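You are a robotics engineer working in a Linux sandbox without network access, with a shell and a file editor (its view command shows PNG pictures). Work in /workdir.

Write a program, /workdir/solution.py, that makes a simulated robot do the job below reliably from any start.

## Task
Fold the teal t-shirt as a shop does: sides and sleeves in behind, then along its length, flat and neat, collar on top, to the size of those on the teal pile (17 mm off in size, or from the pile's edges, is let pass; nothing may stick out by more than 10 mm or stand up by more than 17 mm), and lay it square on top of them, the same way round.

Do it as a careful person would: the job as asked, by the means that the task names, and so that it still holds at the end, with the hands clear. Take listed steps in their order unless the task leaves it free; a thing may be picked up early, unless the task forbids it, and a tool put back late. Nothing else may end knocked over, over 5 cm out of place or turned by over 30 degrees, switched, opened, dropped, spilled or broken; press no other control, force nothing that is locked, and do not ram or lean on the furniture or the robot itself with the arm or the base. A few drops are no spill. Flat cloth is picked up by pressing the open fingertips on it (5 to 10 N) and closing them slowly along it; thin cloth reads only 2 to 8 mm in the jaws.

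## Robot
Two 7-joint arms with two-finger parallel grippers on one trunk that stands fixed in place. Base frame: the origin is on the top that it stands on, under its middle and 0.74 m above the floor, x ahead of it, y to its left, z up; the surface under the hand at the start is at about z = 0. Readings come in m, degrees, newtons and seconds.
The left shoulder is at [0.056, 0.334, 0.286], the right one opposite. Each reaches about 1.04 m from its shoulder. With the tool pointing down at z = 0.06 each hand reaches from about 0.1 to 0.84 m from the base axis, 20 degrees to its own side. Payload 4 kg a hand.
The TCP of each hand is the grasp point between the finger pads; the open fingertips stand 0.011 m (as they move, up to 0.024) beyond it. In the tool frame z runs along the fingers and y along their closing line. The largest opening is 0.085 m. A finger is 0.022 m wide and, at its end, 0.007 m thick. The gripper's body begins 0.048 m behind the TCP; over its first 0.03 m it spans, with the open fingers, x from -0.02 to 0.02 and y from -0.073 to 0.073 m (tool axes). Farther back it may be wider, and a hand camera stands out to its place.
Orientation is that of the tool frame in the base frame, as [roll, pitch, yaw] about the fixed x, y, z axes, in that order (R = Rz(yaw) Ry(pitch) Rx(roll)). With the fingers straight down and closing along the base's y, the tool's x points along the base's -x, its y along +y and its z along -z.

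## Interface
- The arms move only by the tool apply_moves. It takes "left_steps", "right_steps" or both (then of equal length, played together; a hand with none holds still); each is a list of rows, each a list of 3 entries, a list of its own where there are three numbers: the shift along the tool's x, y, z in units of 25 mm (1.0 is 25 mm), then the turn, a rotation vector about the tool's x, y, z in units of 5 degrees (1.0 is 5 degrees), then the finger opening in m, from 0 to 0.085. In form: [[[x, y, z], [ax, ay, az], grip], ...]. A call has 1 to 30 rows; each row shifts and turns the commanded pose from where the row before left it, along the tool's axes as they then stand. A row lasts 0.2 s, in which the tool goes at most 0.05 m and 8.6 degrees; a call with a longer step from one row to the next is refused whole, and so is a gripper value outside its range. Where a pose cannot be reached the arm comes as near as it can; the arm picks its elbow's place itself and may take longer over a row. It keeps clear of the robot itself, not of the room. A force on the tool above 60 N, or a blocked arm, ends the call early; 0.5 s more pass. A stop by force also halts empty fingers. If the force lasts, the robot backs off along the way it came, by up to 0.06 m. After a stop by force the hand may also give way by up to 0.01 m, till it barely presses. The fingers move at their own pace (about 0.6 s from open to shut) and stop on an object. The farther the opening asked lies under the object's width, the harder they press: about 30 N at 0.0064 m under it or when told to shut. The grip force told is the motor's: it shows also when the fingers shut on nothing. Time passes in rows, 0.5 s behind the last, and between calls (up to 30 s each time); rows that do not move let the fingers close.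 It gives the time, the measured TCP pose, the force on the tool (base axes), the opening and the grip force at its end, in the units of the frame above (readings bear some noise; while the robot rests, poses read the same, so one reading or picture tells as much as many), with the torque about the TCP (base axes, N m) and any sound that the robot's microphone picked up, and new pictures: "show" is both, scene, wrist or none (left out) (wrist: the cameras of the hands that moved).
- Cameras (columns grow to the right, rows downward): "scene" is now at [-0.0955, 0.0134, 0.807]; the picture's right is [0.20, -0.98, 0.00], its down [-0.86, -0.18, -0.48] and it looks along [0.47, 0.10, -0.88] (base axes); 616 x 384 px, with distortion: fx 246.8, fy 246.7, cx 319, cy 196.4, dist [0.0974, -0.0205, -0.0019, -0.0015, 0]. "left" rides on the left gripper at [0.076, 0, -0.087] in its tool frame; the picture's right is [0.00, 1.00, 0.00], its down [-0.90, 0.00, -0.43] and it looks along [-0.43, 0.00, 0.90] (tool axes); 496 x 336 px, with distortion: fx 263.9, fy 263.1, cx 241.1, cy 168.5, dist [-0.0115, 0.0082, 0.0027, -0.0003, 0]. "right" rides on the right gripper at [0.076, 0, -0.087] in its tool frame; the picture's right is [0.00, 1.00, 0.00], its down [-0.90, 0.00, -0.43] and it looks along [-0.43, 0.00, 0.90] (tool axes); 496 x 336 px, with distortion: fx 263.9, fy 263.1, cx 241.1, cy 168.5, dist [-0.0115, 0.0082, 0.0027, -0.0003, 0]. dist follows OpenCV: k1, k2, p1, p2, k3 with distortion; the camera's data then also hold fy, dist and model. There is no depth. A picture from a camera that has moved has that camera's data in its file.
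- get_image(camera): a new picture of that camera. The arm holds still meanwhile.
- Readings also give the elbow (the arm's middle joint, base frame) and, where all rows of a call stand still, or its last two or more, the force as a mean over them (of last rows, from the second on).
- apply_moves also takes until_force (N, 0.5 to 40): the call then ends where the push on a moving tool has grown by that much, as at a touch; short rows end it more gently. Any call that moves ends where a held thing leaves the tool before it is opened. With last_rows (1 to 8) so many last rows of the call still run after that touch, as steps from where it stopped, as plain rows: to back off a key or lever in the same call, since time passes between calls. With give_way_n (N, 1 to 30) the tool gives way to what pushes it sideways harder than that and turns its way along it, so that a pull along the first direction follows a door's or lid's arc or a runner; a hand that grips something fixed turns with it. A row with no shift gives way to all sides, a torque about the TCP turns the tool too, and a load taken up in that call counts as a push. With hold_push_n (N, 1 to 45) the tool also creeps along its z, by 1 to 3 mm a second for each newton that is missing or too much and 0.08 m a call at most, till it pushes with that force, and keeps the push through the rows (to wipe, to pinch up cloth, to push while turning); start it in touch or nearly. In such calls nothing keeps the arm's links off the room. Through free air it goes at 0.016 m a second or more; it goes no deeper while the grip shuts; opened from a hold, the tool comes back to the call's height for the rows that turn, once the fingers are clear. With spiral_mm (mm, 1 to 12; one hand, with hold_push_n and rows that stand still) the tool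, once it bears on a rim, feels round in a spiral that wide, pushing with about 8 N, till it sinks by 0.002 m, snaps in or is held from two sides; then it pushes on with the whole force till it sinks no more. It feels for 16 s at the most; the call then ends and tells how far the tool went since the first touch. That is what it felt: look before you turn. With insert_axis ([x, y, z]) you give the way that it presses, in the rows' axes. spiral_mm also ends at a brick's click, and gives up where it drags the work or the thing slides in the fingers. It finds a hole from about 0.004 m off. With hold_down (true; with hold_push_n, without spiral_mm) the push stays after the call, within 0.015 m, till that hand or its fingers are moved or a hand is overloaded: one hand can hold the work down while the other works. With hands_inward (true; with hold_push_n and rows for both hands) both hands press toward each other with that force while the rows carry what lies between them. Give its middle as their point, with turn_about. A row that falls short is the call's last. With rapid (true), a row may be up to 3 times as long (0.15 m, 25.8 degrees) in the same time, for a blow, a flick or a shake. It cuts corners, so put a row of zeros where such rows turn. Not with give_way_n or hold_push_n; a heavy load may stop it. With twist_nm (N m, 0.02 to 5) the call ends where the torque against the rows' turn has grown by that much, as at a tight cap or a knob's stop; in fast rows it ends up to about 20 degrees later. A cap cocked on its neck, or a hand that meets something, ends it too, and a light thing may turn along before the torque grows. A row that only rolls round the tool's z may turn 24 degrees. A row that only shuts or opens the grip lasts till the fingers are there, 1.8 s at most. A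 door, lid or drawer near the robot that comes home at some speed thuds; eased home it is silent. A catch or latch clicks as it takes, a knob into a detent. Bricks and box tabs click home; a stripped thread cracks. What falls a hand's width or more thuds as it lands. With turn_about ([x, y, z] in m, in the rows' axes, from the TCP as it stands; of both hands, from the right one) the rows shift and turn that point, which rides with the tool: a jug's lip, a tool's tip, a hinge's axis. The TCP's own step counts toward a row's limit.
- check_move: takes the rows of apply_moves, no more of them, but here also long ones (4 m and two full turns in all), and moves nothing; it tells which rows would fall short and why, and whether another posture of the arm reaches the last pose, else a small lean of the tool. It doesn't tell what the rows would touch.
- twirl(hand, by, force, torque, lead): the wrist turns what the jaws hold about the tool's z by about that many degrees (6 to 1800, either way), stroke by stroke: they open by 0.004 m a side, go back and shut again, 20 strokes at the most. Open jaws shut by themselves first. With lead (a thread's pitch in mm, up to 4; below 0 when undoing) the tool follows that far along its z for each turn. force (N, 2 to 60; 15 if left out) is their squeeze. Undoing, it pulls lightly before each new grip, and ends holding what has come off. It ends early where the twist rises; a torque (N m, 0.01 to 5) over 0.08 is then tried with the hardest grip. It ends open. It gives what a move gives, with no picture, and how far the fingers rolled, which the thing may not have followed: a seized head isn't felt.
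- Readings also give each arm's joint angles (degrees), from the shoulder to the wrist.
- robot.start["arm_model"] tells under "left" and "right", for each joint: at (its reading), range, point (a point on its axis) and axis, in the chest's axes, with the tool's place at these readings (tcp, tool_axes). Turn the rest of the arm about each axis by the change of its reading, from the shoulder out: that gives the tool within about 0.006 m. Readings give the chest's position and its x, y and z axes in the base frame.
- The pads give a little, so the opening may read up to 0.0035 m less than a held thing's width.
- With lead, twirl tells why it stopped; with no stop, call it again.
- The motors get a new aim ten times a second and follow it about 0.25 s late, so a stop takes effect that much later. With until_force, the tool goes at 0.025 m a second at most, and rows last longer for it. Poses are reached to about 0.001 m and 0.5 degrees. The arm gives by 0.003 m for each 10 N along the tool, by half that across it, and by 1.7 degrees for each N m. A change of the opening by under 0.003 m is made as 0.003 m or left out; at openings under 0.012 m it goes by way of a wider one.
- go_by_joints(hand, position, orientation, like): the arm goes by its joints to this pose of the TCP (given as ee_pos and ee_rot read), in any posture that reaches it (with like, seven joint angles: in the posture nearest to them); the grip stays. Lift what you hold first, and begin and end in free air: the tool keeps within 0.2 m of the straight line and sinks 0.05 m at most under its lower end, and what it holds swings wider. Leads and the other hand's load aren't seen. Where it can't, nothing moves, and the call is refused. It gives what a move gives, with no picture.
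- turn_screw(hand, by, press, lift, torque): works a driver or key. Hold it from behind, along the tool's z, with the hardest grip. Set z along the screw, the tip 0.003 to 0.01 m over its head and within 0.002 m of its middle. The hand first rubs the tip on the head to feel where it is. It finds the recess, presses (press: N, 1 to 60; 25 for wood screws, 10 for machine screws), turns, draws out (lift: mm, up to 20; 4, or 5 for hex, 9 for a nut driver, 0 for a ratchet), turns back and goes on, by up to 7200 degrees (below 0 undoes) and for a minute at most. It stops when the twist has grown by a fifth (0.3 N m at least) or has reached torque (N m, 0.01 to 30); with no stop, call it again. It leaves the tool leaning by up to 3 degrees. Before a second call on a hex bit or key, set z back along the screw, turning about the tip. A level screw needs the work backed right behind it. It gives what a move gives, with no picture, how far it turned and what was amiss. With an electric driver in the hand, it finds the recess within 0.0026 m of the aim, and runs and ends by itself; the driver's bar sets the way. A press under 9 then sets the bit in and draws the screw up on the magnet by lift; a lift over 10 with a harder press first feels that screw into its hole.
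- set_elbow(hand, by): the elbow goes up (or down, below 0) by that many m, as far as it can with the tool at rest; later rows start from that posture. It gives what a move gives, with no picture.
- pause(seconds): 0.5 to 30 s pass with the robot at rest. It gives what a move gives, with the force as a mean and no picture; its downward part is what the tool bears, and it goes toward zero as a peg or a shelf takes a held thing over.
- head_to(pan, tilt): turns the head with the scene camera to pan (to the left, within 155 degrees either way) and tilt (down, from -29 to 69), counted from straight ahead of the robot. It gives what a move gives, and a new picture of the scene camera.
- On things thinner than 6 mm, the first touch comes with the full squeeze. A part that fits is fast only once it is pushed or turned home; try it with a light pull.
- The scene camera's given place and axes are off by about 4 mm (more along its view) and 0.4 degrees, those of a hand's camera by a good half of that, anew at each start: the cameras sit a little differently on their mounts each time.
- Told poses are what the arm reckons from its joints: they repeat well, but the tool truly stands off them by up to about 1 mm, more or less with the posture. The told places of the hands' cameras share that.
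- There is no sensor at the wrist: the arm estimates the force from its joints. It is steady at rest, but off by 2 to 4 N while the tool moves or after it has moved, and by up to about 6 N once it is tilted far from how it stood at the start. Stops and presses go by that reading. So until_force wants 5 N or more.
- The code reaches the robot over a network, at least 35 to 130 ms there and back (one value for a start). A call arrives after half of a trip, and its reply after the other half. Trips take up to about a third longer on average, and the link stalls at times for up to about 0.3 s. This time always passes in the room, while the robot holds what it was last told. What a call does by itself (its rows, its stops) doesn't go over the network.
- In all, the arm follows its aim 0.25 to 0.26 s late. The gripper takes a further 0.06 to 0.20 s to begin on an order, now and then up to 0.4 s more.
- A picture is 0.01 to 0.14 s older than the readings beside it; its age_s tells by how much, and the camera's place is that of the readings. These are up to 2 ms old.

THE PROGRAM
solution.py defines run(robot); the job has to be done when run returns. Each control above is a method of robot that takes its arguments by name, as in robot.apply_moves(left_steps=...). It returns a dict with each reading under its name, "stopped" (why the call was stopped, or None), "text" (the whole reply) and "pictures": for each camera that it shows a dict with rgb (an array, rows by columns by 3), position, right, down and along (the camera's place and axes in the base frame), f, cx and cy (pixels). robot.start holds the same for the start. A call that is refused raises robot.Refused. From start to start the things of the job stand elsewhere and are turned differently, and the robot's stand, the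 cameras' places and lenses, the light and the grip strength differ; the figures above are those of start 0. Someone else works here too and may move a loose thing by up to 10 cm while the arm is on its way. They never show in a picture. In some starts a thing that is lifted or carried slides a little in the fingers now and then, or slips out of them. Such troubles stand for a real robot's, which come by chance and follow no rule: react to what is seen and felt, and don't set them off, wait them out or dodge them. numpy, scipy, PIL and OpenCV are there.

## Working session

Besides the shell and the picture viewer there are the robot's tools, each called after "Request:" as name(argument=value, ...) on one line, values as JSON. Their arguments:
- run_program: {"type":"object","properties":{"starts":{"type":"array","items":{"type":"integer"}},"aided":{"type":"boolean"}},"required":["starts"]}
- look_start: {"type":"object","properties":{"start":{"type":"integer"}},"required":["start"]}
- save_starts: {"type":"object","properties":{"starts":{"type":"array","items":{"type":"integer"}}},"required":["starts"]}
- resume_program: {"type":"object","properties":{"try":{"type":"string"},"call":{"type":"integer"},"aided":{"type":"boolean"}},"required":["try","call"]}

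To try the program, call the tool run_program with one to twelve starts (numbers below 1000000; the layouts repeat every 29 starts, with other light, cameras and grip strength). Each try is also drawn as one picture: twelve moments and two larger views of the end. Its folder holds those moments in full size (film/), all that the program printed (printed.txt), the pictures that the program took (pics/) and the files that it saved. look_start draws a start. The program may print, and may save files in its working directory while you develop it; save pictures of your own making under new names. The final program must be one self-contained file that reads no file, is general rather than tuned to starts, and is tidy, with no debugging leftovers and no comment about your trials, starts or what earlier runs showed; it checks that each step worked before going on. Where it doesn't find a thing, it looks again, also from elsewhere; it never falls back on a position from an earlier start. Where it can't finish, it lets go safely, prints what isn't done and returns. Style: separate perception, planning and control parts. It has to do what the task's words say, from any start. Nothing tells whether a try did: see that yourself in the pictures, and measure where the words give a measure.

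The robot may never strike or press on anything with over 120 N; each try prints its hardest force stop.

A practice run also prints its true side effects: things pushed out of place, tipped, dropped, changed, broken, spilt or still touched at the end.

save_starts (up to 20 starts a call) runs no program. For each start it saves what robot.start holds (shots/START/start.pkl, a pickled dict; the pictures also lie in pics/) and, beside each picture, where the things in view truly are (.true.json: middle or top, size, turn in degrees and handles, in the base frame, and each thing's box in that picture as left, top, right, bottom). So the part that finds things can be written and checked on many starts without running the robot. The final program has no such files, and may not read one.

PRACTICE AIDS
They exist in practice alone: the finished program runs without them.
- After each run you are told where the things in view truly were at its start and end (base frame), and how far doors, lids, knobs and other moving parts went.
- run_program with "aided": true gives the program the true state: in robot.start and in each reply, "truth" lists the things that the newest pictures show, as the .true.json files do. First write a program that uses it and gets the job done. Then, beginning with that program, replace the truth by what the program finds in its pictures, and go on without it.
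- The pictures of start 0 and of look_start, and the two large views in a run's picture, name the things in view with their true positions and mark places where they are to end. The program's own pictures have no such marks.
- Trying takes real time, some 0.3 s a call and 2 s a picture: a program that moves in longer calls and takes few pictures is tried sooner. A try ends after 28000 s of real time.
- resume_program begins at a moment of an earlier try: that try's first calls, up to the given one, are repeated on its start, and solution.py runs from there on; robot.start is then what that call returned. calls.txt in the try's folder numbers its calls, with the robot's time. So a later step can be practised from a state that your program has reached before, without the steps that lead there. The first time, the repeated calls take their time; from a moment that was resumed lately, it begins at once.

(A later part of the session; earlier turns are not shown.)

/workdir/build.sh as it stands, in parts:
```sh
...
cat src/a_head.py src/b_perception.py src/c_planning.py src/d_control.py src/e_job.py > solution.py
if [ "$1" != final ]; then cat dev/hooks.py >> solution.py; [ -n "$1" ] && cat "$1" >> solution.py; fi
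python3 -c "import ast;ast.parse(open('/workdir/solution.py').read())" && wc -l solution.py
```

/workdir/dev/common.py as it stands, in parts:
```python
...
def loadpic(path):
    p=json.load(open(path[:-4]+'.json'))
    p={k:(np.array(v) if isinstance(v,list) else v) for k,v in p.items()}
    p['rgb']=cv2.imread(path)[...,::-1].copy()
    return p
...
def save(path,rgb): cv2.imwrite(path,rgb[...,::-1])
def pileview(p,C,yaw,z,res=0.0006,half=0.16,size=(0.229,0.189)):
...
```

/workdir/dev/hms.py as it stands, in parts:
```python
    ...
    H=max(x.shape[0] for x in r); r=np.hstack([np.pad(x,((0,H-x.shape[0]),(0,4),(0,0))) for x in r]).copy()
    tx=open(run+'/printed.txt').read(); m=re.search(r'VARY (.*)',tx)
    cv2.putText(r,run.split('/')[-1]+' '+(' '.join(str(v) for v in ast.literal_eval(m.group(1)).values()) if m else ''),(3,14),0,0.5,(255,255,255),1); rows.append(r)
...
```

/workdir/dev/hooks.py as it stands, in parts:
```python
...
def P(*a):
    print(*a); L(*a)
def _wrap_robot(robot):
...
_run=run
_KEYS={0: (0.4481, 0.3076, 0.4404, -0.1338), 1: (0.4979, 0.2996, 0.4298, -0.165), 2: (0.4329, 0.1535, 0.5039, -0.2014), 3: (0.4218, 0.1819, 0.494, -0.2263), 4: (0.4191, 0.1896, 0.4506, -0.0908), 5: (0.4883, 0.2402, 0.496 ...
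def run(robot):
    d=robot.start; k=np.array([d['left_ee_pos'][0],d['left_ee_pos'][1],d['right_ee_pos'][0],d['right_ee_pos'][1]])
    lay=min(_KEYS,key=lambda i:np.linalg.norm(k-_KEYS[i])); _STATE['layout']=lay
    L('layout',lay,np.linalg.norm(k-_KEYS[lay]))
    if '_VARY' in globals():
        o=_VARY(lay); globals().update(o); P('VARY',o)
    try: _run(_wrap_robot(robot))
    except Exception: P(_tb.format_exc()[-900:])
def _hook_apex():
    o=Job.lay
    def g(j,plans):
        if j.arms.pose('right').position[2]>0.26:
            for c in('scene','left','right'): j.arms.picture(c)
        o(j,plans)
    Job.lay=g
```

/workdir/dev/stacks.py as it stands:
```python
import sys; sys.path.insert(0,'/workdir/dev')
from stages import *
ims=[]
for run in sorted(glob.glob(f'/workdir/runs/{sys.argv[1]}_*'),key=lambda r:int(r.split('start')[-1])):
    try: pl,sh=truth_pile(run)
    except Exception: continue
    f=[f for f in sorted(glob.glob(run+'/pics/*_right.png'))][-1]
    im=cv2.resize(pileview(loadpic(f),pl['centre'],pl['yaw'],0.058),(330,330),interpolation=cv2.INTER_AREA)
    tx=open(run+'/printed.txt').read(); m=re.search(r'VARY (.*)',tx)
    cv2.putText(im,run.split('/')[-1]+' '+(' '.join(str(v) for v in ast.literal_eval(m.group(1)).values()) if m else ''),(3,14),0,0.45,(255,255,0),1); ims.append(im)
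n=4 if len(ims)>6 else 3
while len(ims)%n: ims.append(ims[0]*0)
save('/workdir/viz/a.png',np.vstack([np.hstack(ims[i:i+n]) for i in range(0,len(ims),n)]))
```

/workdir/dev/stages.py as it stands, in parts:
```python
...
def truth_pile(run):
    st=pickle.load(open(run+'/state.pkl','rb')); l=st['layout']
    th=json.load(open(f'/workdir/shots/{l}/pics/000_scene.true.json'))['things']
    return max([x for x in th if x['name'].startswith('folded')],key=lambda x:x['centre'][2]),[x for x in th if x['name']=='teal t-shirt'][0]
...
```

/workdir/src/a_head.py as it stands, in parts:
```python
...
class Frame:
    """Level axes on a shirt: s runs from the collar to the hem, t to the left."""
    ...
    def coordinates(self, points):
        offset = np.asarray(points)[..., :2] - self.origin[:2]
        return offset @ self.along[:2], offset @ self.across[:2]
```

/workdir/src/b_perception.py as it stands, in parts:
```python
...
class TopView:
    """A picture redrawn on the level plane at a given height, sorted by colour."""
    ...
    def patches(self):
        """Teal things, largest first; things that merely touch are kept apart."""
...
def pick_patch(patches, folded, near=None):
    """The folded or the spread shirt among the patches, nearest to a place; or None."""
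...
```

View /workdir/start0/pics/000_scene.png

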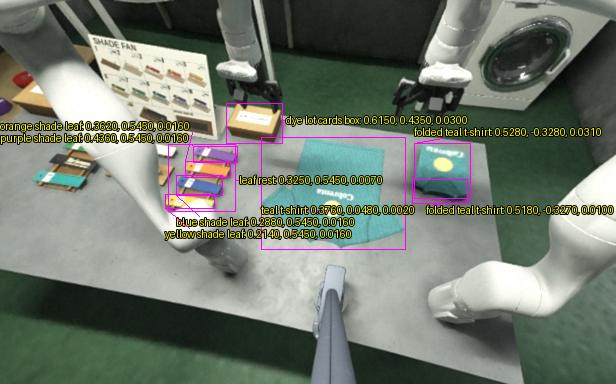

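```bash
cd /workdir && ls runs | tail -12; ls runs/028_start56 runs/028_start56/film; tail -30 runs/028_start56/log.txt | cut -c1-260; cat shots/27/pics/000_scene.true.json | head -c 2500
```

```text
026_start48
027_start48
028_start29
028_start33
028_start36
028_start38
028_start44
028_start48
028_start49
028_start55
028_start56
028_start57
runs/028_start56:
calls.txt
film
film.png
log.txt
pics
printed.txt
solution.py
state.pkl

runs/028_start56/film:
00_0s.png
01_19s.png
02_28s.png
03_41s.png
04_54s.png
05_67s.png
06_74s.png
07_87s.png
08_99s.png
09_113s.png
10_128s.png
11_136s.png
#44 [365] t=112.8 apply_moves fold_onto_pile/rest/follow stop=None
     r p=[0.4192, -0.3285, 0.2601] F=[-1.2, 0.2, 0.6] gap=0.0853 j=[-45, 18, -57, 103, 16, 68, -17]
#45 [368] t=116.0 apply_moves fold_onto_pile/lift/follow stop=None
     l p=[0.2945, 0.0827, 0.1148] F=[0.8, -0.5, 0.8] gap=0.0853 j=[-22, 47, -79, 133, 64, 34, -9]
     r p=[0.2934, -0.0013, 0.1128] F=[-1.3, -0.5, -1.2] gap=0.0853 j=[16, 27, -33, 129, -12, 11, -124]
#46 get_image fold_onto_pile/lift/check_unmoved/picture 
     TRUE {'name': 'teal t-shirt', 'centre': [0.278, 0.038, 0.008], 'corners': [[0.508, -0.054, 0.012], [0.502, 0.127, 0.002], [0.088, 0.121, 0.012], [0.088, -0.053, 0.009]], 'top_z': 0.025, 'own_corners': [[0.512, 0.007, 0.002], [0.5, 0.068, 0.002], [0.168, 0
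NOTE contra 2.6
#47 get_image fold_onto_pile/lift/check_unmoved/picture 
     TRUE {'name': 'teal t-shirt', 'centre': [0.278, 0.038, 0.008], 'corners': [[0.508, -0.054, 0.012], [0.502, 0.127, 0.002], [0.088, 0.121, 0.012], [0.088, -0.053, 0.009]], 'top_z': 0.025, 'own_corners': [[0.512, 0.007, 0.002], [0.5, 0.068, 0.002], [0.168, 0
NOTE contra 0.0
#48 [377] t=117.8 apply_moves fold_onto_pile/lift/follow stop=None
     l p=[0.2955, 0.0853, 0.0259] F=[-0.7, 1.1, 4.4] gap=0.0603 j=[-11, 55, -60, 138, 102, 27, -38]
     r p=[0.2936, -0.003, 0.0258] F=[-0.9, -0.1, 1.3] gap=0.0603 j=[20, 42, -29, 132, -10, -7, -120]
#49 [523] t=127.5 apply_moves fold_onto_pile/lift/pinch stop=None
     l p=[0.295, 0.086, 0.0307] F=[-0.9, -0.9, 8.8] gap=0.0084 j=[-12, 54, -60, 138, 102, 27, -38]
     r p=[0.2945, -0.0026, 0.0299] F=[-1.5, 0.1, 9.4] gap=0.0081 j=[19, 42, -30, 133, -10, -7, -120]
#50 [598] t=133.9 apply_moves fold_onto_pile/lift/follow stop=None
     l p=[0.1516, -0.3155, 0.2967] F=[0.8, 0.5, 0.8] gap=0.0084 j=[55, 46, -61, 64, 46, 71, -22]
     r p=[0.1546, -0.4076, 0.303] F=[-0.7, 2.5, -1.3] gap=0.0075 j=[-18, -13, 36, 121, -5, 89, -33]
#51 get_image fold_onto_pile/picture 
     TRUE {'name': 'teal t-shirt', 'centre': [0.153, -0.366, 0.192], 'corners': [[0.207, -0.427, 0.096], [0.181, -0.283, 0.09], [0.101, -0.288, 0.094], [0.111, -0.457, 0.095]], 'top_z': 0.302, 'own_corners': [[0.153, -0.413, 0.081], [0.158, -0.32, 0.087], [0.1
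#52 get_image fold_onto_pile/picture 
     TRUE {'name': 'teal t-shirt', 'centre': [0.153, -0.366, 0.192], 'corners': [[0.208, -0.426, 0.096], [0.179, -0.284, 0.09], [0.101, -0.288, 0.094], [0.111, -0.458, 0.095]], 'top_z': 0.302, 'own_corners': [[0.153, -0.413, 0.081], [0.157, -0.32, 0.087], [0.1
#53 get_image fold_onto_pile/picture 
     TRUE {'name': 'teal t-shirt', 'centre': [0.152, -0.366, 0.192], 'corners': [[0.198, -0.436, 0.104], [0.179, -0.283, 0.09], [0.101, -0.288, 0.094], [0.11, -0.458, 0.095]], 'top_z': 0.302, 'own_corners': [[0.152, -0.412, 0.081], [0.157, -0.32, 0.087], [0.16
#54 [620] t=135.7 apply_moves fold_onto_pile/lay/follow stop=None
     l p=[0.1516, -0.3158, 0.2965] F=[0.7, -0.4, -0.1] gap=0.0084 j=[55, 46, -61, 64, 46, 71, -22]
     r p=[0.1554, -0.4097, 0.2879] F=[-0.6, 1.9, -0.2] gap=0.0075 j=[-19, -11, 37, 123, -6, 86, -31]
     TEXT ['left hand out of reach, approached as far as the arm can: row 1 (row 1: the arm would meet the other arm; short by 0.012 m and 0.0 degrees)']
{"time_s": 0.0, "things": [{"name": "teal t-shirt", "centre": [0.276, 0.031, 0.002], "corners": [[0.509, -0.134, 0.002], [0.506, 0.199, 0.002], [0.159, 0.282, 0.003], [0.163, -0.222, 0.003]], "top_z": 0.008, "own_corners": [[0.509, -0.134, 0.002], [0.506, 0.199, 0.002], [0.159, 0.282, 0.003], [0.163, -0.222, 0.003]], "lies_open": 1.0, "neck": [0.073, 0.03, 0.002], "box": [229, 138, 382, 255]}, {"name": "dye lot cards box", "centre": [0.465, 0.435, 0.03], "size": [0.19, 0.13, 0.06], "yaw": -90.0, "tilt": 0, "foot_top_z": [0.0, 0.06], "box": [159, 125, 227, 165]}, {"name": "purple shade leaf", "centre": [0.286, 0.545, 0.016], "size": [0.16, 0.042, 0.004], "yaw": -91.0, "tilt": 0, "foot_top_z": [0.014, 0.018], "box": [156, 186, 181, 198]}, {"name": "orange shade leaf", "centre":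 [0.212, 0.545, 0.016], "size": [0.16, 0.042, 0.004], "yaw": -89.0, "tilt": 0, "foot_top_z": [0.014, 0.018], "box": [166, 205, 177, 213]}, {"name": "folded teal t-shirt", "centre": [0.285, -0.354, 0.031], "size": [0.189, 0.229, 0.021], "yaw": 93.0, "tilt": 0, "foot_top_z": [0.021, 0.042], "box": [385, 155, 449, 215]}, {"name": "leaf rest", "centre": [0.175, 0.545, 0.007], "size": [0.13, 0.29, 0.014], "yaw": -90.0, "tilt": 0, "foot_top_z": [0.0, 0.014], "box": [112, 183, 179, 271]}, {"name": "folded teal t-shirt", "centre": [0.274, -0.359, 0.01], "size": [0.189, 0.229, 0.021], "yaw": 91.0, "tilt": 0, "foot_top_z": [-0.002, 0.022], "box": [390, 194, 446, 218]}, {"name": "blue shade leaf", "centre": [0.138, 0.545, 0.016], "size": [0.16, 0.042, 0.004], "yaw": -93.0, "tilt": 0, "foot_top_z": [0.014, 0.018], "box": [113, 227, 127, 241]}]}
```

View /workdir/runs/028_start56/film/11_136s.png

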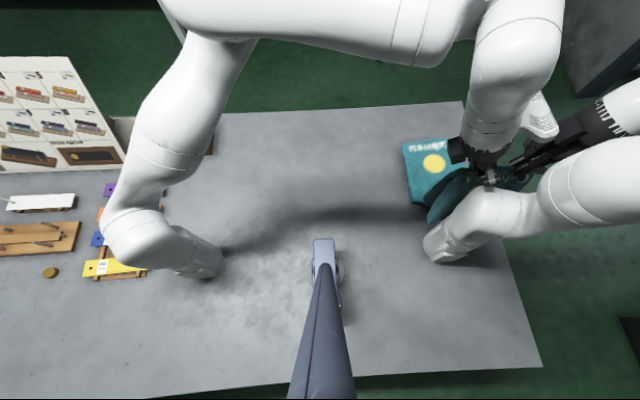

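```bash
cd /workdir && python3 - <<'E'
import json,pickle,numpy as np
for l in range(29):
    th=json.load(open(f'shots/{l}/pics/000_scene.true.json'))['things']
    sh=[x for x in th if x['name']=='teal t-shirt'][0]
    pl=[x for x in th if x['name'].startswith('folded')]
    pl.sort(key=lambda x:-x['centre'][2])
    c=np.array(sh['own_corners']); hem=(c[0]+c[1])/2; n=np.array(sh['neck']); d=hem-n
    print(l,sh['centre'],'hd %.0f'%np.degrees(np.arctan2(d[1],d[0])),'neck',sh['neck'][:2],'| pile',[(p['name'][7:11],p['centre'],p['yaw']) for p in pl][:2],len(pl))
d=pickle.load(open('shots/27/start.pkl','rb'))
print(d['arm_model']['left']); print(d['arm_model']['right'])
E
cat dev/geo.py; cat dev/reach.py
```

```text
0 [0.376, 0.048, 0.002] hd 0 neck [0.173, 0.047] | pile [('teal', [0.528, -0.328, 0.031], 85.0), ('teal', [0.518, -0.327, 0.01], 83.0)] 2
1 [0.399, 0.039, 0.002] hd 2 neck [0.196, 0.032] | pile [('teal', [0.38, -0.352, 0.031], 91.0), ('teal', [0.37, -0.356, 0.01], 88.0)] 2
2 [0.395, -0.006, 0.002] hd 5 neck [0.193, -0.025] | pile [('teal', [0.501, -0.336, 0.031], 91.0), ('teal', [0.491, -0.34, 0.01], 88.0)] 2
3 [0.398, -0.01, 0.002] hd -3 neck [0.195, 0.002] | pile [('teal', [0.511, -0.411, 0.031], 90.0), ('teal', [0.501, -0.413, 0.01], 87.0)] 2
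4 [0.405, 0.04, 0.002] hd 3 neck [0.202, 0.028] | pile [('teal', [0.517, -0.342, 0.031], 98.0), ('teal', [0.506, -0.353, 0.01], 96.0)] 2
5 [0.393, 0.007, 0.002] hd -2 neck [0.19, 0.015] | pile [('teal', [0.471, -0.38, 0.031], 69.0), ('teal', [0.461, -0.383, 0.01], 67.0)] 2
6 [0.384, 0.017, 0.002] hd -0 neck [0.181, 0.017] | pile [('teal', [0.383, -0.374, 0.031], 94.0), ('teal', [0.371, -0.38, 0.01], 91.0)] 2
7 [0.342, 0.092, 0.002] hd 6 neck [0.14, 0.071] | pile [('teal', [0.296, -0.301, 0.031], 95.0), ('teal', [0.284, -0.309, 0.01], 93.0)] 2
8 [0.422, 0.1, 0.002] hd -1 neck [0.219, 0.104] | pile [('teal', [0.501, -0.24, 0.031], 101.0), ('teal', [0.49, -0.252, 0.01], 98.0)] 2
9 [0.412, -0.117, 0.002] hd -1 neck [0.209, -0.112] | pile [('teal', [0.57, -0.489, 0.031], 94.0), ('teal', [0.558, -0.496, 0.01], 92.0)] 2
10 [0.364, -0.059, 0.002] hd 3 neck [0.161, -0.07] | pile [('teal', [0.465, -0.428, 0.031], 109.0), ('teal', [0.457, -0.438, 0.01], 106.0)] 2
11 [0.403, -0.067, 0.002] hd 0 neck [0.2, -0.068] | pile [('teal', [0.427, -0.432, 0.031], 106.0), ('teal', [0.418, -0.444, 0.01], 104.0)] 2
12 [0.39, 0.003, 0.002] hd 3 neck [0.187, -0.007] | pile [('teal', [0.409, -0.375, 0.031], 100.0), ('teal', [0.398, -0.387, 0.01], 98.0)] 2
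13 [0.357, 0.009, 0.002] hd 1 neck [0.154, 0.006] | pile [('teal', [0.355, -0.377, 0.031], 105.0), ('teal', [0.345, -0.389, 0.01], 102.0)] 2
14 [0.448, 0.045, 0.002] hd -2 neck [0.245, 0.052] | pile [('teal', [0.509, -0.35, 0.031], 78.0), ('teal', [0.499, -0.349, 0.01], 75.0)] 2
15 [0.321, 0.091, 0.002] hd 1 neck [0.118, 0.088] | pile [('teal', [0.413, -0.285, 0.031], 87.0), ('teal', [0.403, -0.285, 0.01], 85.0)] 2
16 [0.357, -0.058, 0.002] hd 2 neck [0.154, -0.066] | pile [('teal', [0.362, -0.442, 0.031], 103.0), ('teal', [0.352, -0.454, 0.01], 100.0)] 2
17 [0.37, -0.014, 0.002] hd -4 neck [0.167, -0.001] | pile [('teal', [0.493, -0.367, 0.031], 86.0), ('teal', [0.483, -0.366, 0.01], 84.0)] 2
18 [0.391, 0.002, 0.002] hd -4 neck [0.188, 0.015] | pile [('teal', [0.39, -0.396, 0.031], 78.0), ('teal', [0.38, -0.394, 0.01], 75.0)] 2
19 [0.332, 0.0, 0.002] hd 2 neck [0.129, -0.008] | pile [('teal', [0.363, -0.4, 0.031], 92.0), ('teal', [0.352, -0.405, 0.01], 90.0)] 2
20 [0.469, 0.003, 0.002] hd -0 neck [0.266, 0.004] | pile [('teal', [0.496, -0.412, 0.031], 85.0), ('teal', [0.486, -0.41, 0.01], 82.0)] 2
21 [0.338, -0.015, 0.002] hd 2 neck [0.135, -0.023] | pile [('teal', [0.48, -0.388, 0.031], 87.0), ('teal', [0.47, -0.388, 0.01], 84.0)] 2
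22 [0.373, -0.019, 0.002] hd -1 neck [0.17, -0.015] | pile [('teal', [0.485, -0.362, 0.031], 75.0), ('teal', [0.475, -0.362, 0.01], 73.0)] 2
23 [0.36, 0.061, 0.002] hd -1 neck [0.157, 0.063] | pile [('teal', [0.408, -0.325, 0.031], 90.0), ('teal', [0.398, -0.328, 0.01], 87.0)] 2
24 [0.366, -0.016, 0.002] hd -1 neck [0.163, -0.014] | pile [('teal', [0.45, -0.4, 0.031], 98.0), ('teal', [0.438, -0.41, 0.01], 96.0)] 2
25 [0.399, -0.001, 0.002] hd 5 neck [0.197, -0.019] | pile [('teal', [0.439, -0.364, 0.031], 100.0), ('teal', [0.428, -0.376, 0.01], 98.0)] 2
26 [0.329, -0.019, 0.002] hd 3 neck [0.126, -0.029] | pile [('teal', [0.504, -0.401, 0.031], 91.0), ('teal', [0.494, -0.405, 0.01], 89.0)] 2
27 [0.276, 0.031, 0.002] hd 0 neck [0.073, 0.03] | pile [('teal', [0.285, -0.354, 0.031], 93.0), ('teal', [0.274, -0.359, 0.01], 91.0)] 2
28 [0.403, -0.05, 0.002] hd -4 neck [0.2, -0.036] | pile [('teal', [0.564, -0.399, 0.031], 85.0), ('teal', [0.554, -0.398, 0.01], 82.0)] 2
{'at': [42.77, 21.53, 64.89, 100.0, -20.57, 71.65, -152.75], 'range': [[-175.0, 175.0], [-126.0, 126.0], [-175.0, 175.0], [2.0, 145.0], [-175.0, 175.0], [-117.0, 117.0], [-175.0, 175.0]], 'point': [[0.06, 0.33, -0.1283], [0.0637, 0.3339, 0.0], [0.1247, 0.2862, 0.1957], [0.1834, 0.2281, 0.3893], [0.3615, 0.3129, 0.3216], [0.451, 0.3587, 0.2882], [0.4511, 0.3584, 0.1208]], 'axis': [[0.0, 0.0, -1.0], [0.6791, 0.734, 0.0], [0.2694, -0.2492, 0.9302], [-0.3301, 0.8835, 0.3323], [0.8442, 0.4338, -0.3149], [-0.4574, 0.8892, -0.0013], [0.0005, -0.0012, -1.0]], 'slides': [False, False, False, False, False, False, False], 'tcp': [0.4512, 0.3582, -0.0213], 'tool_axes': [[-1.0, 0.0004, -0.0005], [0.0004, 1.0, -0.0012], [0.0005, -0.0012, -1.0]]}
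{'at': [15.44, 21.72, -22.85, 79.13, 8.37, 80.82, 141.8], 'range': [[-175.0, 175.0], [-126.0, 126.0], [-175.0, 175.0], [2.0, 145.0], [-175.0, 175.0], [-117.0, 117.0], [-175.0, 175.0]], 'point': [[0.06, -0.33, -0.1283], [0.0614, -0.3352, 0.0], [0.1382, -0.3206, 0.1955], [0.2094, -0.2948, 0.3918], [0.3674, -0.1626, 0.3595], [0.4495, -0.0978, 0.3425], [0.4494, -0.0977, 0.1751]], 'axis': [[0.0, 0.0, 1.0], [-0.2663, 0.9639, 0.0], [-0.3567, -0.0985, -0.929], [-0.5931, 0.7922, 0.1437], [-0.7761, -0.6101, 0.1597], [-0.618, 0.7862, 0.0], [0.0001, 0.0001, 1.0]], 'slides': [False, False, False, False, False, False, False], 'tcp': [0.4494, -0.0977, 0.033], 'tool_axes': [[-1.0, 0.0005, 0.0001], [0.0005, 1.0, -0.0001], [-0.0001, -0.0001, -1.0]]}
import sys,pickle,json; sys.path.insert(0,'/workdir/dev')
exec(''.join(open('/workdir/src/'+f).read() for f in('a_head.py','b_perception.py','c_planning.py','d_control.py')))
def layout(l):
    d=pickle.load(open(f'/workdir/shots/{l}/start.pkl','rb')); th=json.load(open(f'/workdir/shots/{l}/pics/000_scene.true.json'))['things']
    pl=max([x for x in th if x['name'].startswith('folded')],key=lambda x:x['centre'][2]); sh=[x for x in th if x['name']=='teal t-shirt'][0]
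    a=np.array(sh['own_corners']); w=a[1]-a[0]; hd=np.degrees(np.arctan2(-w[0],w[1]))
    return d,Frame(sh['neck'],hd),Frame(pl['centre'],pl['yaw']-90)
if __name__=='__main__':
  d,_,_=layout(0); print(d['arm_model']['left']['range']); r=Reach(d,'left'); print(r.shoulder,r.hand_length,r.arm_length)
  for l in range(29):
    d,S,Pf=layout(l); R={h:Reach(d,h) for h in HANDS}
    def st(h,fr,s,t,z,lean,pitch=0):
        side=1 if h=='left' else -1
        rot=turn(fr.across,pitch)@turn(fr.along,-side*lean)@pointing_down(fr.heading+90)
        return R[h].stretch(fingertips_at(fr.point(s,t,z),rot,0))
    print('%2d'%l,'pinch L',' '.join('%.2f'%min(st('left',S,0.225,0.035,z,a) for z in(0,0.1)) for a in(15,30,45,60)),'R',' '.join('%.2f'%min(st('right',S,0.225,-0.035,z,a) for z in (0,0.1)) for a in(0,15,30)),
      '| end L',' '.join('%.2f'%st('left',Pf,0.08,0.035,0.062,a,20) for a in(15,30,45,60)),'R %.2f'%st('right',Pf,0.08,-0.035,0.062,0,20),'| top L',' '.join('%.2f'%st('left',Pf,-0.13,0.035,0.28,a) for a in(15,30,45,60)),'R',' '.join('%.2f'%st('right',Pf,-0.13,-0.035,0.25,a) for a in(0,30)))
import json,numpy as np
from scipy.spatial.transform import Rotation as Rot
S=np.array([0.058,0.333,0.286]); L=0.309+0.024
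for s in range(29):
    t=json.load(open(f'shots/{s}/pics/000_scene.true.json'))['things']
    p=max([x for x in t if x['name'].startswith('folded')],key=lambda x:x['centre'][2])
    sh=[x for x in t if x['name']=='teal t-shirt'][0]
    a=np.radians(p['yaw']-90); u=np.array([np.cos(a),np.sin(a),0]); v=np.array([-u[1],u[0],0]); Z=np.array([0,0,1.])
    C=np.array(p['centre']); C[2]=0.062
    P=C+0.10*u+0.065*v
    out=[]
    for th,ph in[(0,0),(20,0),(30,0),(45,0),(60,0),(45,15),(45,30),(60,30)]:
        d=Rot.from_rotvec(-v*np.radians(ph)).apply(np.cos(np.radians(th))*Z+np.sin(np.radians(th))*v)
        out.append(np.linalg.norm(P+L*d-S))
    N=C-0.12*u
    near=min(np.linalg.norm((N+k*v)[:2]-[0.06,-0.33]) for k in(0.065,-0.065))
    print(s,p['centre'][:2],p['yaw']-90,' '.join(f'{o:.3f}' for o in out),'| near %.3f'%near,'neck',sh['neck'][:2])
```

```bash
cd /workdir && python3 - <<'E'
import re
s=open('dev/stages.py').read()
s=s.replace("st=pickle.load(open(run+'/state.pkl','rb')); l=st['layout']","l=int(run.split('start')[-1])%29")
open('dev/stages.py','w').write(s)
h=open('dev/hooks.py').read()
i=h.index('_KEYS='); j=h.index('def run(robot):')
h=h[:i]+'''def run(robot):
    if '_VARY' in globals():
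        o=_VARY(int(abs(robot.start['left_ee_pos'][0])*1e4)); globals().update(o); P('VARY',o)
    try: _run(_wrap_robot(robot))
    except Exception: P(_tb.format_exc()[-900:])
'''+h[h.index('def _hook_apex'):]
open('dev/hooks.py','w').write(h)
E
python3 dev/stacks.py 028; grep -h -A1 "^STACK" runs/028_start33/printed.txt runs/028_start48/printed.txt | cut -c1-200; grep -h ^SHIRT runs/028_start33/log.txt runs/028_start48/log.txt | cut -c1-200
```

```text
STACK s -119..111 t -89..105 disc -1 -2 dh -3.6 | disc [516, -340] hd 5.1 col -119 len 230 L 101 98 90 78 R 89 84 79 69
  top 79 corners [(-70, -15), (-71, 39), (-38, 7), (-42, 71)]
STACK s -116..112 t -86..107 disc 3 -0 dh -4.0 | disc [520, -338] hd 4.7 col -123 len 230 L 102 100 93 76 R 89 85 80 69
  top 71 corners [(-68, -11), (-76, 44), (-34, 10), (-41, 75)]
--
STACK s -119..113 t -88..103 disc -11 11 dh -2.5 | disc [355, -392] hd 0.1 col -107 len 230 L 89 86 82 69 R 100 97 91 78
  top 83 corners [(-81, -38), (-64, 41), (-18, 13), (-64, 40)]
STACK s -117..114 t -84..107 disc -4 15 dh -3.6 | disc [362, -388] hd -1.0 col -112 len 230 L 88 86 82 68 R 101 100 93 81
  top 73 corners [(-83, -37), (-63, 41), (-20, 14), (-62, 44)]
SHIRT disc [327, 35] hd 3.3 col -134 len 443 L 146 nan nan 164 165 165 165 R 135 nan nan 165 165 165 165 top 0.008 corners [-166, 166, 252, -252]
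SHIRT disc [321, 46] hd 4.7 col -129 len 440 L 87 86 83 81 79 81 83 R 141 nan nan nan 167 168 148 top 0.018 corners [-176, 15, -63, -255]
SHIRT disc [319, 33] hd 1.4 col -126 len 442 L 86 87 89 90 91 92 89 R 77 75 72 72 71 72 74 top 0.022 corners [-5, 25, 10, 78]
SHIRT disc [259, -4] hd 2.1 col -132 len 436 L 150 nan nan 162 162 162 141 R 139 nan nan 162 162 162 142 top 0.008 corners [-164, 168, 252, -251]
SHIRT disc [253, 6] hd 2.4 col -127 len 438 L 81 81 79 80 81 80 81 R 149 nan nan 164 164 163 144 top 0.019 corners [-166, 10, -71, -251]
SHIRT disc [247, 1] hd 2.5 col -116 len 430 L 77 78 76 72 76 76 R 88 87 85 86 90 91 top 0.026 corners [-37, 9, 14, 49]
```

View /workdir/viz/a.png

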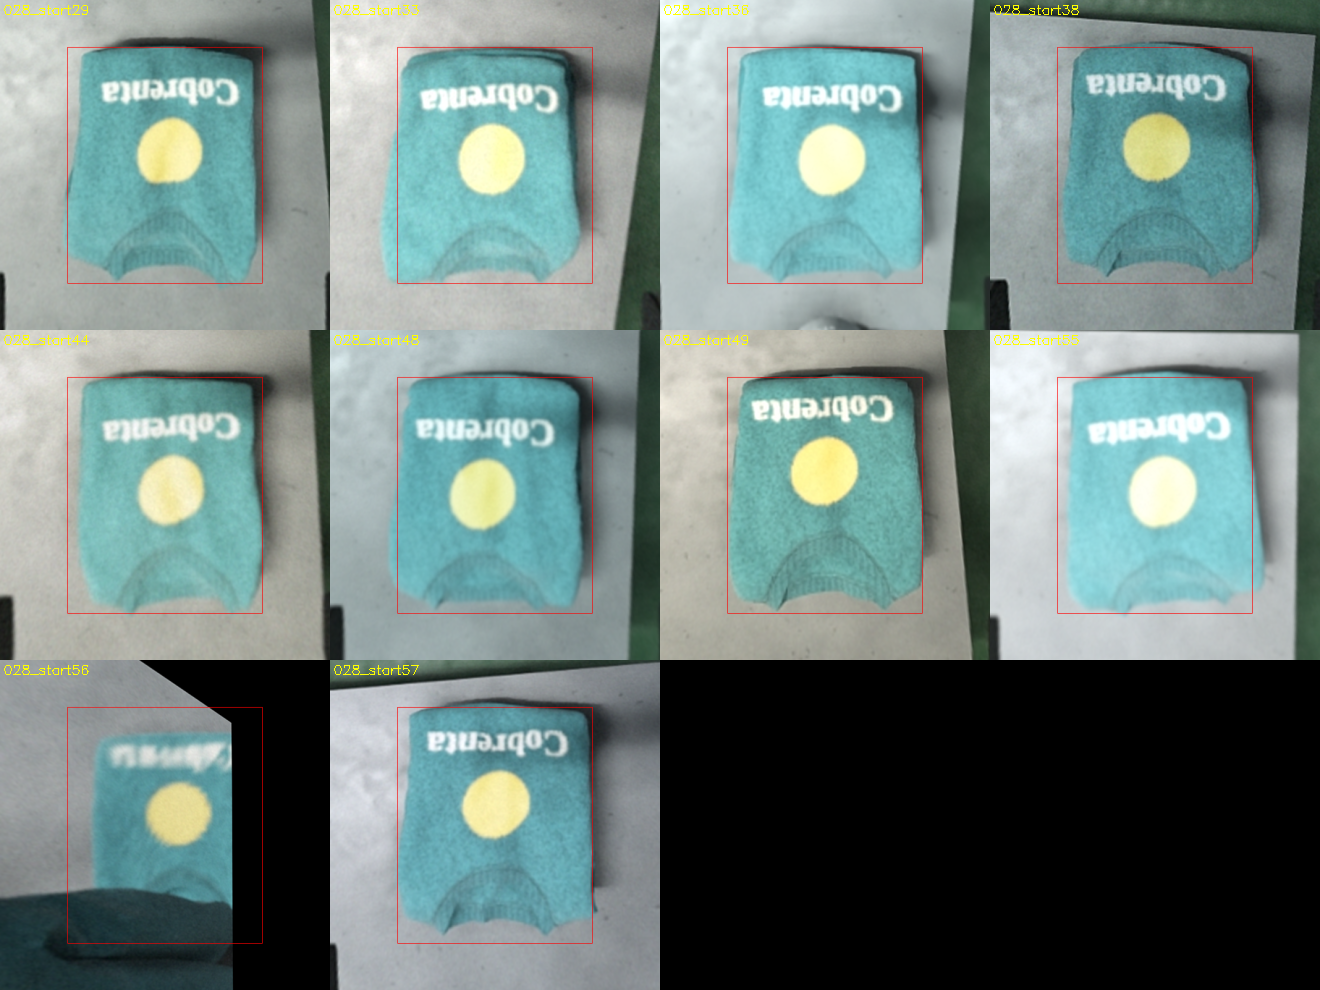

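```bash
cd /workdir && cat > dev/prof.py <<'E'
import sys; sys.path.insert(0,'/workdir/dev')
from stages import truth_pile, loadpic
import glob,re,os
exec(''.join(open('/workdir/src/'+f).read() for f in('a_head.py','b_perception.py')))
rows=[]
for rn in sys.argv[1:]:
  for run in sorted(glob.glob(f'/workdir/runs/{rn}_*'),key=lambda r:int(r.split('start')[-1])):
    pl,sh=truth_pile(run); F=Frame(pl['centre'],pl['yaw']-90)
    f=sorted(glob.glob(run+'/pics/*_right.png'))[-1]
    p=loadpic(f); pa=pick_patch(TopView(p,0.056).patches(),True,near=F.origin)
    if pa is None or len(pa.hidden): print(os.path.basename(run),'none'); continue
    s,t=F.coordinates(pa.outline); ss=[-0.085,-0.06,-0.03,0,0.03,0.06,0.085]
    Lp=np.array([t[(abs(s-x)<0.008)].max() for x in ss])*1e3; Rp=np.array([-t[(abs(s-x)<0.008)].min() for x in ss])*1e3
    far=[s[abs(t-x)<0.008].max()*1e3 for x in(0.06,0,-0.06)]; near=[-s[abs(t-x)<0.012].min()*1e3 for x in(0.055,-0.055)]
    mid=(Lp-Rp)/2; k=np.polyfit(ss,mid/1e3,1)
    tx=open(run+'/printed.txt').read(); m=re.search(r'VARY (.*)',tx); tp=re.findall(r'top (\d+) corners',tx)
    rows.append([*Lp,*Rp,*far,*near,np.degrees(k[0]),k[1]*1e3])
    print('%-14s'%os.path.basename(run),'L',' '.join('%3.0f'%x for x in Lp),'R',' '.join('%3.0f'%x for x in Rp),'far',' '.join('%3.0f'%x for x in far),'near',' '.join('%3.0f'%x for x in near),'yaw %4.1f off %3.0f'%(np.degrees(k[0]),k[1]*1e3),'top',tp[-1] if tp else '-',m.group(1) if m else '')
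r=np.array(rows); print('mean',r.mean(0).round(0).astype(int).tolist()); print('sd  ',r.std(0).round(1).tolist())
E
python3 dev/prof.py 025 028
```

```text
025_start34    L  79  82  82  80  79  78  78 R  98 102 102  99  95  93  93 far 121 125 119 near  99 101 yaw  1.0 off  -9 top 71 
025_start36    L 104 106 105 102  95  91  90 R  91  94  93  90  88  85  87 far 122 124 119 near 109 109 yaw -1.9 off   5 top 71 
025_start37    L  89  90  90  89  85  85  81 R  95  95  93  93  91  91  92 far 109 113 110 near 110 112 yaw -0.8 off  -3 top 73 
025_start38    L  76  81  82  82  82  80  80 R  82  89  87  87  87  86  85 far 108 111 110 near  93  94 yaw  0.2 off  -3 top - 
025_start42    L  84  90  90  87  85  83  82 R  99 101 101  98  95  94  93 far 113 116 115 near 110 108 yaw  0.5 off  -6 top 72 
025_start43    L  96  98  97  95  92  87  87 R  85  89  89  86  82  81  81 far 121 123 120 near  99  98 yaw -0.7 off   4 top 72 
025_start45    L  97 100 100  97  94  91  89 R  90  95  95  89  84  83  84 far 119 120 116 near 106 101 yaw  0.2 off   3 top 75 
025_start48 none
025_start49    L  68  84  84  84  84  82  81 R  74  85  85  84  83  82  83 far 113 115 112 near  89  90 yaw  0.6 off  -1 top - 
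025_start51    L  84  87  90  88  85  80  81 R 100 106 107 104 101  97  95 far 126 132 129 near 102  99 yaw  0.4 off  -8 top 72 
025_start56    L  88 102 112 116 113 106  96 R  83  86  90  91  90  92  94 far 125 124 116 near  97 101 yaw -0.3 off   8 top 74 
025_start57    L  81  83  84  83  83  82  81 R  83  89  88  87  86  85  85 far 109 113 110 near  96  96 yaw  0.1 off  -2 top - 
028_start29    L  96  97  96  91  85  82  82 R  89  89  89  88  87  87  87 far 113 117 112 near 111 118 yaw -2.5 off   1 top 74 
028_start33    L 109 110 106 103  99  93  91 R  80  82  80  79  79  77  77 far 109 112 110 near 112 111 yaw -2.7 off  11 top 71 
028_start36    L  91  93  90  87  86  85  84 R  96  96  96  94  93  92  91 far 112 114 111 near 114 108 yaw -0.6 off  -3 top 73 
028_start38    L  87  89  90  85  82  82  81 R  99 102 102  99  96  93  93 far 115 119 112 near 107 108 yaw  0.0 off  -6 top 74 
028_start44    L  75  81  83  82  81  80  80 R  91  95  94  92  87  87  87 far 111 114 112 near 106 110 yaw  1.7 off  -5 top 76 
028_start48    L 100 103 102  97  93  90  89 R  83  86  86  85  84  84  85 far 115 118 114 near 109 111 yaw -2.3 off   6 top 73 
028_start49    L  90  92  92  90  87  84  82 R  92  94  95  93  90  87  86 far 113 116 113 near 107 107 yaw -0.1 off  -1 top 72 
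028_start55    L  83  83  83  83  83  80  81 R 105 105 103  99  95  91  90 far 113 120 116 near 110 103 yaw  2.3 off  -8 top 73 
028_start56 none
028_start57    L  90  95  94  91  86  84  82 R  98  96  96  95  93  92  93 far 114 119 113 near 104 106 yaw -1.0 off  -3 top 73 
mean [88, 92, 93, 91, 88, 85, 84, 91, 94, 94, 92, 89, 88, 88, 115, 118, 114, 105, 105, 0, -1]
sd   [10.0, 8.6, 8.5, 8.7, 7.7, 6.3, 4.6, 7.9, 6.7, 6.8, 6.0, 5.4, 5.0, 4.8, 5.2, 5.2, 4.6, 6.7, 6.7, 1.3, 5.4]
```

```bash
cd /workdir && cat > dev/skew.py <<'E'
import sys; sys.path.insert(0,'/workdir/dev')
from stages import truth_pile, loadpic
import glob,re,os,pickle
exec(''.join(open('/workdir/src/'+f).read() for f in('a_head.py','b_perception.py')))
def prof(f,F,z):
    pa=pick_patch(TopView(loadpic(f),z).patches(),True,near=F.origin)
    if pa is None or len(pa.hidden): return None
    s,t=F.coordinates(pa.outline); o=[]
    for x in(-0.07,0.0,0.07):
        m=abs(s-x)<0.015; o.append((t[m].max()*1e3,-t[m].min()*1e3))
    return np.array(o)
for rn in sys.argv[1:]:
  for run in sorted(glob.glob(f'/workdir/runs/{rn}_*'),key=lambda r:int(r.split('start')[-1])):
    lg=open(run+'/log.txt').read()
    if lg.count('\nSTACK')<2: continue
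    pl,sh=truth_pile(run); F=Frame(pl['centre'],pl['yaw']-90)
    o,hd,pl_,pw,top=pickle.load(open(run+'/state.pkl','rb'))['pile']; M=Frame(o,hd)
    fs=sorted(glob.glob(run+'/pics/*_right.png'))
    a,b=prof(fs[-2],M,0.058),prof(fs[-1],M,0.056)
    if a is None or b is None: continue
    st=re.findall(r'SHIRT .* L (.*) R (.*?) top',lg)[-1]; Lw,Rw=[np.array([float(x) for x in q.split()]) for q in st]
    mid=(Lw-Rw)/2; w=Lw+Rw
    md=lambda p:' '.join('%3.0f'%x for x in(p[:,0]-p[:,1])/2); wd=lambda p:' '.join('%3.0f'%x for x in p.sum(1))
    print(os.path.basename(run)[:3],run.split('start')[-1],'pile err t %4.1f hd %4.1f w %.0f'%(F.coordinates(M.origin)[1]*1e3,hd-F.heading,pw*1e3),'| strip mid',' '.join('%3.0f'%x for x in(mid-mid[3])[[0,1,2,4,5]]),'w',' '.join('%3.0f'%x for x in w[[0,1,3,5]]),'| laid',md(a),'w',wd(a),'| patted',md(b),'w',wd(b))
E
python3 dev/skew.py 025 028
```

```text
025 34 pile err t -3.0 hd  0.6 w 184 | strip mid -10  -7  -2   0   0 w 164 162 162 170 | laid  -7  -7  -4 w 185 175 168 | patted  -7  -6  -5 w 185 179 171
025 36 pile err t  1.4 hd  0.6 w 187 | strip mid  -8  -5  -1  -0  -0 w 171 168 170 171 | laid   3   4   0 w 200 188 173 | patted   5   5  -0 w 199 193 178
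025 37 pile err t -2.2 hd -0.3 w 187 | strip mid  -4  -4  -2  -0  -0 w 168 174 171 182 | laid  -3  -1  -2 w 183 180 175 | patted  -1  -0  -1 w 185 183 176
025 42 pile err t -2.6 hd -0.1 w 187 | strip mid  -2  -0   1  -1  -0 w 172 171 174 177 | laid  -5  -4  -3 w 190 184 175 | patted  -3  -3  -3 w 190 186 177
025 43 pile err t -0.1 hd  0.4 w 184 | strip mid  -1   0   2  -2  -2 w 171 168 161 170 | laid   3   4  -1 w 187 181 160 | patted   5   5   3 w 187 183 168
025 45 pile err t  0.4 hd  0.2 w 187 | strip mid -11  -8  -4  -1  -1 w 170 169 164 170 | laid   1   4   0 w 193 179 169 | patted   2   4   3 w 195 187 175
025 51 pile err t -4.2 hd  1.1 w 188 | strip mid -12  -6  -4  -1   0 w 178 178 167 173 | laid  -5  -4  -4 w 192 190 178 | patted  -4  -3  -5 w 194 192 177
025 56 pile err t -0.2 hd  0.5 w 186 | strip mid  -3  -2   0   2   0 w 173 173 175 174 | laid   5  16   5 w 191 208 196 | patted   8  13   4 w 188 207 197
028 29 pile err t  0.1 hd  0.3 w 186 | strip mid  -2  -1   1   0   0 w 170 170 170 174 | laid   3   2  -3 w 181 176 168 | patted   4   2  -3 w 187 181 169
028 33 pile err t  3.9 hd  0.7 w 186 | strip mid  -4  -3  -0   1   1 w 163 162 162 164 | laid   8   7   1 w 191 179 166 | patted  11   8   3 w 192 184 170
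028 36 pile err t  1.7 hd  0.7 w 187 | strip mid  -8  -6  -1   2   0 w 169 168 167 172 | laid   2  -1  -3 w 188 176 173 | patted  -2  -5  -6 w 190 182 176
028 38 pile err t -2.2 hd  0.2 w 188 | strip mid  -4  -3  -0  -2  -0 w 170 167 165 174 | laid  -4  -6  -5 w 190 182 176 | patted  -4  -4  -4 w 191 186 175
028 44 pile err t -1.1 hd  0.6 w 181 | strip mid  -4  -3   0   0  -0 w 158 159 165 168 | laid  -3  -2  -3 w 175 169 165 | patted  -5  -4  -3 w 176 173 167
028 48 pile err t -2.5 hd  0.6 w 186 | strip mid   2   2   2   0  -0 w 165 165 158 167 | laid   8   6   3 w 188 178 170 | patted  12   9   4 w 190 183 175
028 49 pile err t -0.6 hd -0.2 w 186 | strip mid -10  -7  -3  -0  -0 w 172 169 163 170 | laid  -1  -1  -2 w 183 178 168 | patted  -1  -1  -1 w 186 183 171
028 55 pile err t -2.3 hd  1.0 w 186 | strip mid -10  -6  -2   1   1 w 165 166 162 166 | laid  -7  -6  -4 w 187 180 172 | patted  -7  -5  -4 w 189 182 171
028 57 pile err t -2.5 hd  0.2 w 189 | strip mid  -6  -4  -2   0   0 w 172 176 171 176 | laid   1   0  -4 w 189 183 175 | patted   1   1  -3 w 192 187 177
```

```bash
cd /workdir && cat > dev/apex.py <<'E'
import sys; sys.path.insert(0,'/workdir/dev')
from stages import *
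rows=[]
for n in sys.argv[2:]:
    run=f'/workdir/runs/{sys.argv[1]}_start{n}'; pl,sh=truth_pile(run)
    fs=sorted(glob.glob(run+'/pics/*.png')); i=max(k for k,f in enumerate(fs) if 'scene' in f)
    r=[cv2.resize(pileview(loadpic(f),pl['centre'],pl['yaw'],0.042,res=0.001,half=0.25),(260,260),interpolation=cv2.INTER_AREA) for f in fs[i:i+3]]
    rows.append(np.vstack(r))
save('/workdir/viz/a.png',np.hstack(rows))
E
python3 dev/apex.py 028 29 36 38 48 56
```

```text
(no output)
```

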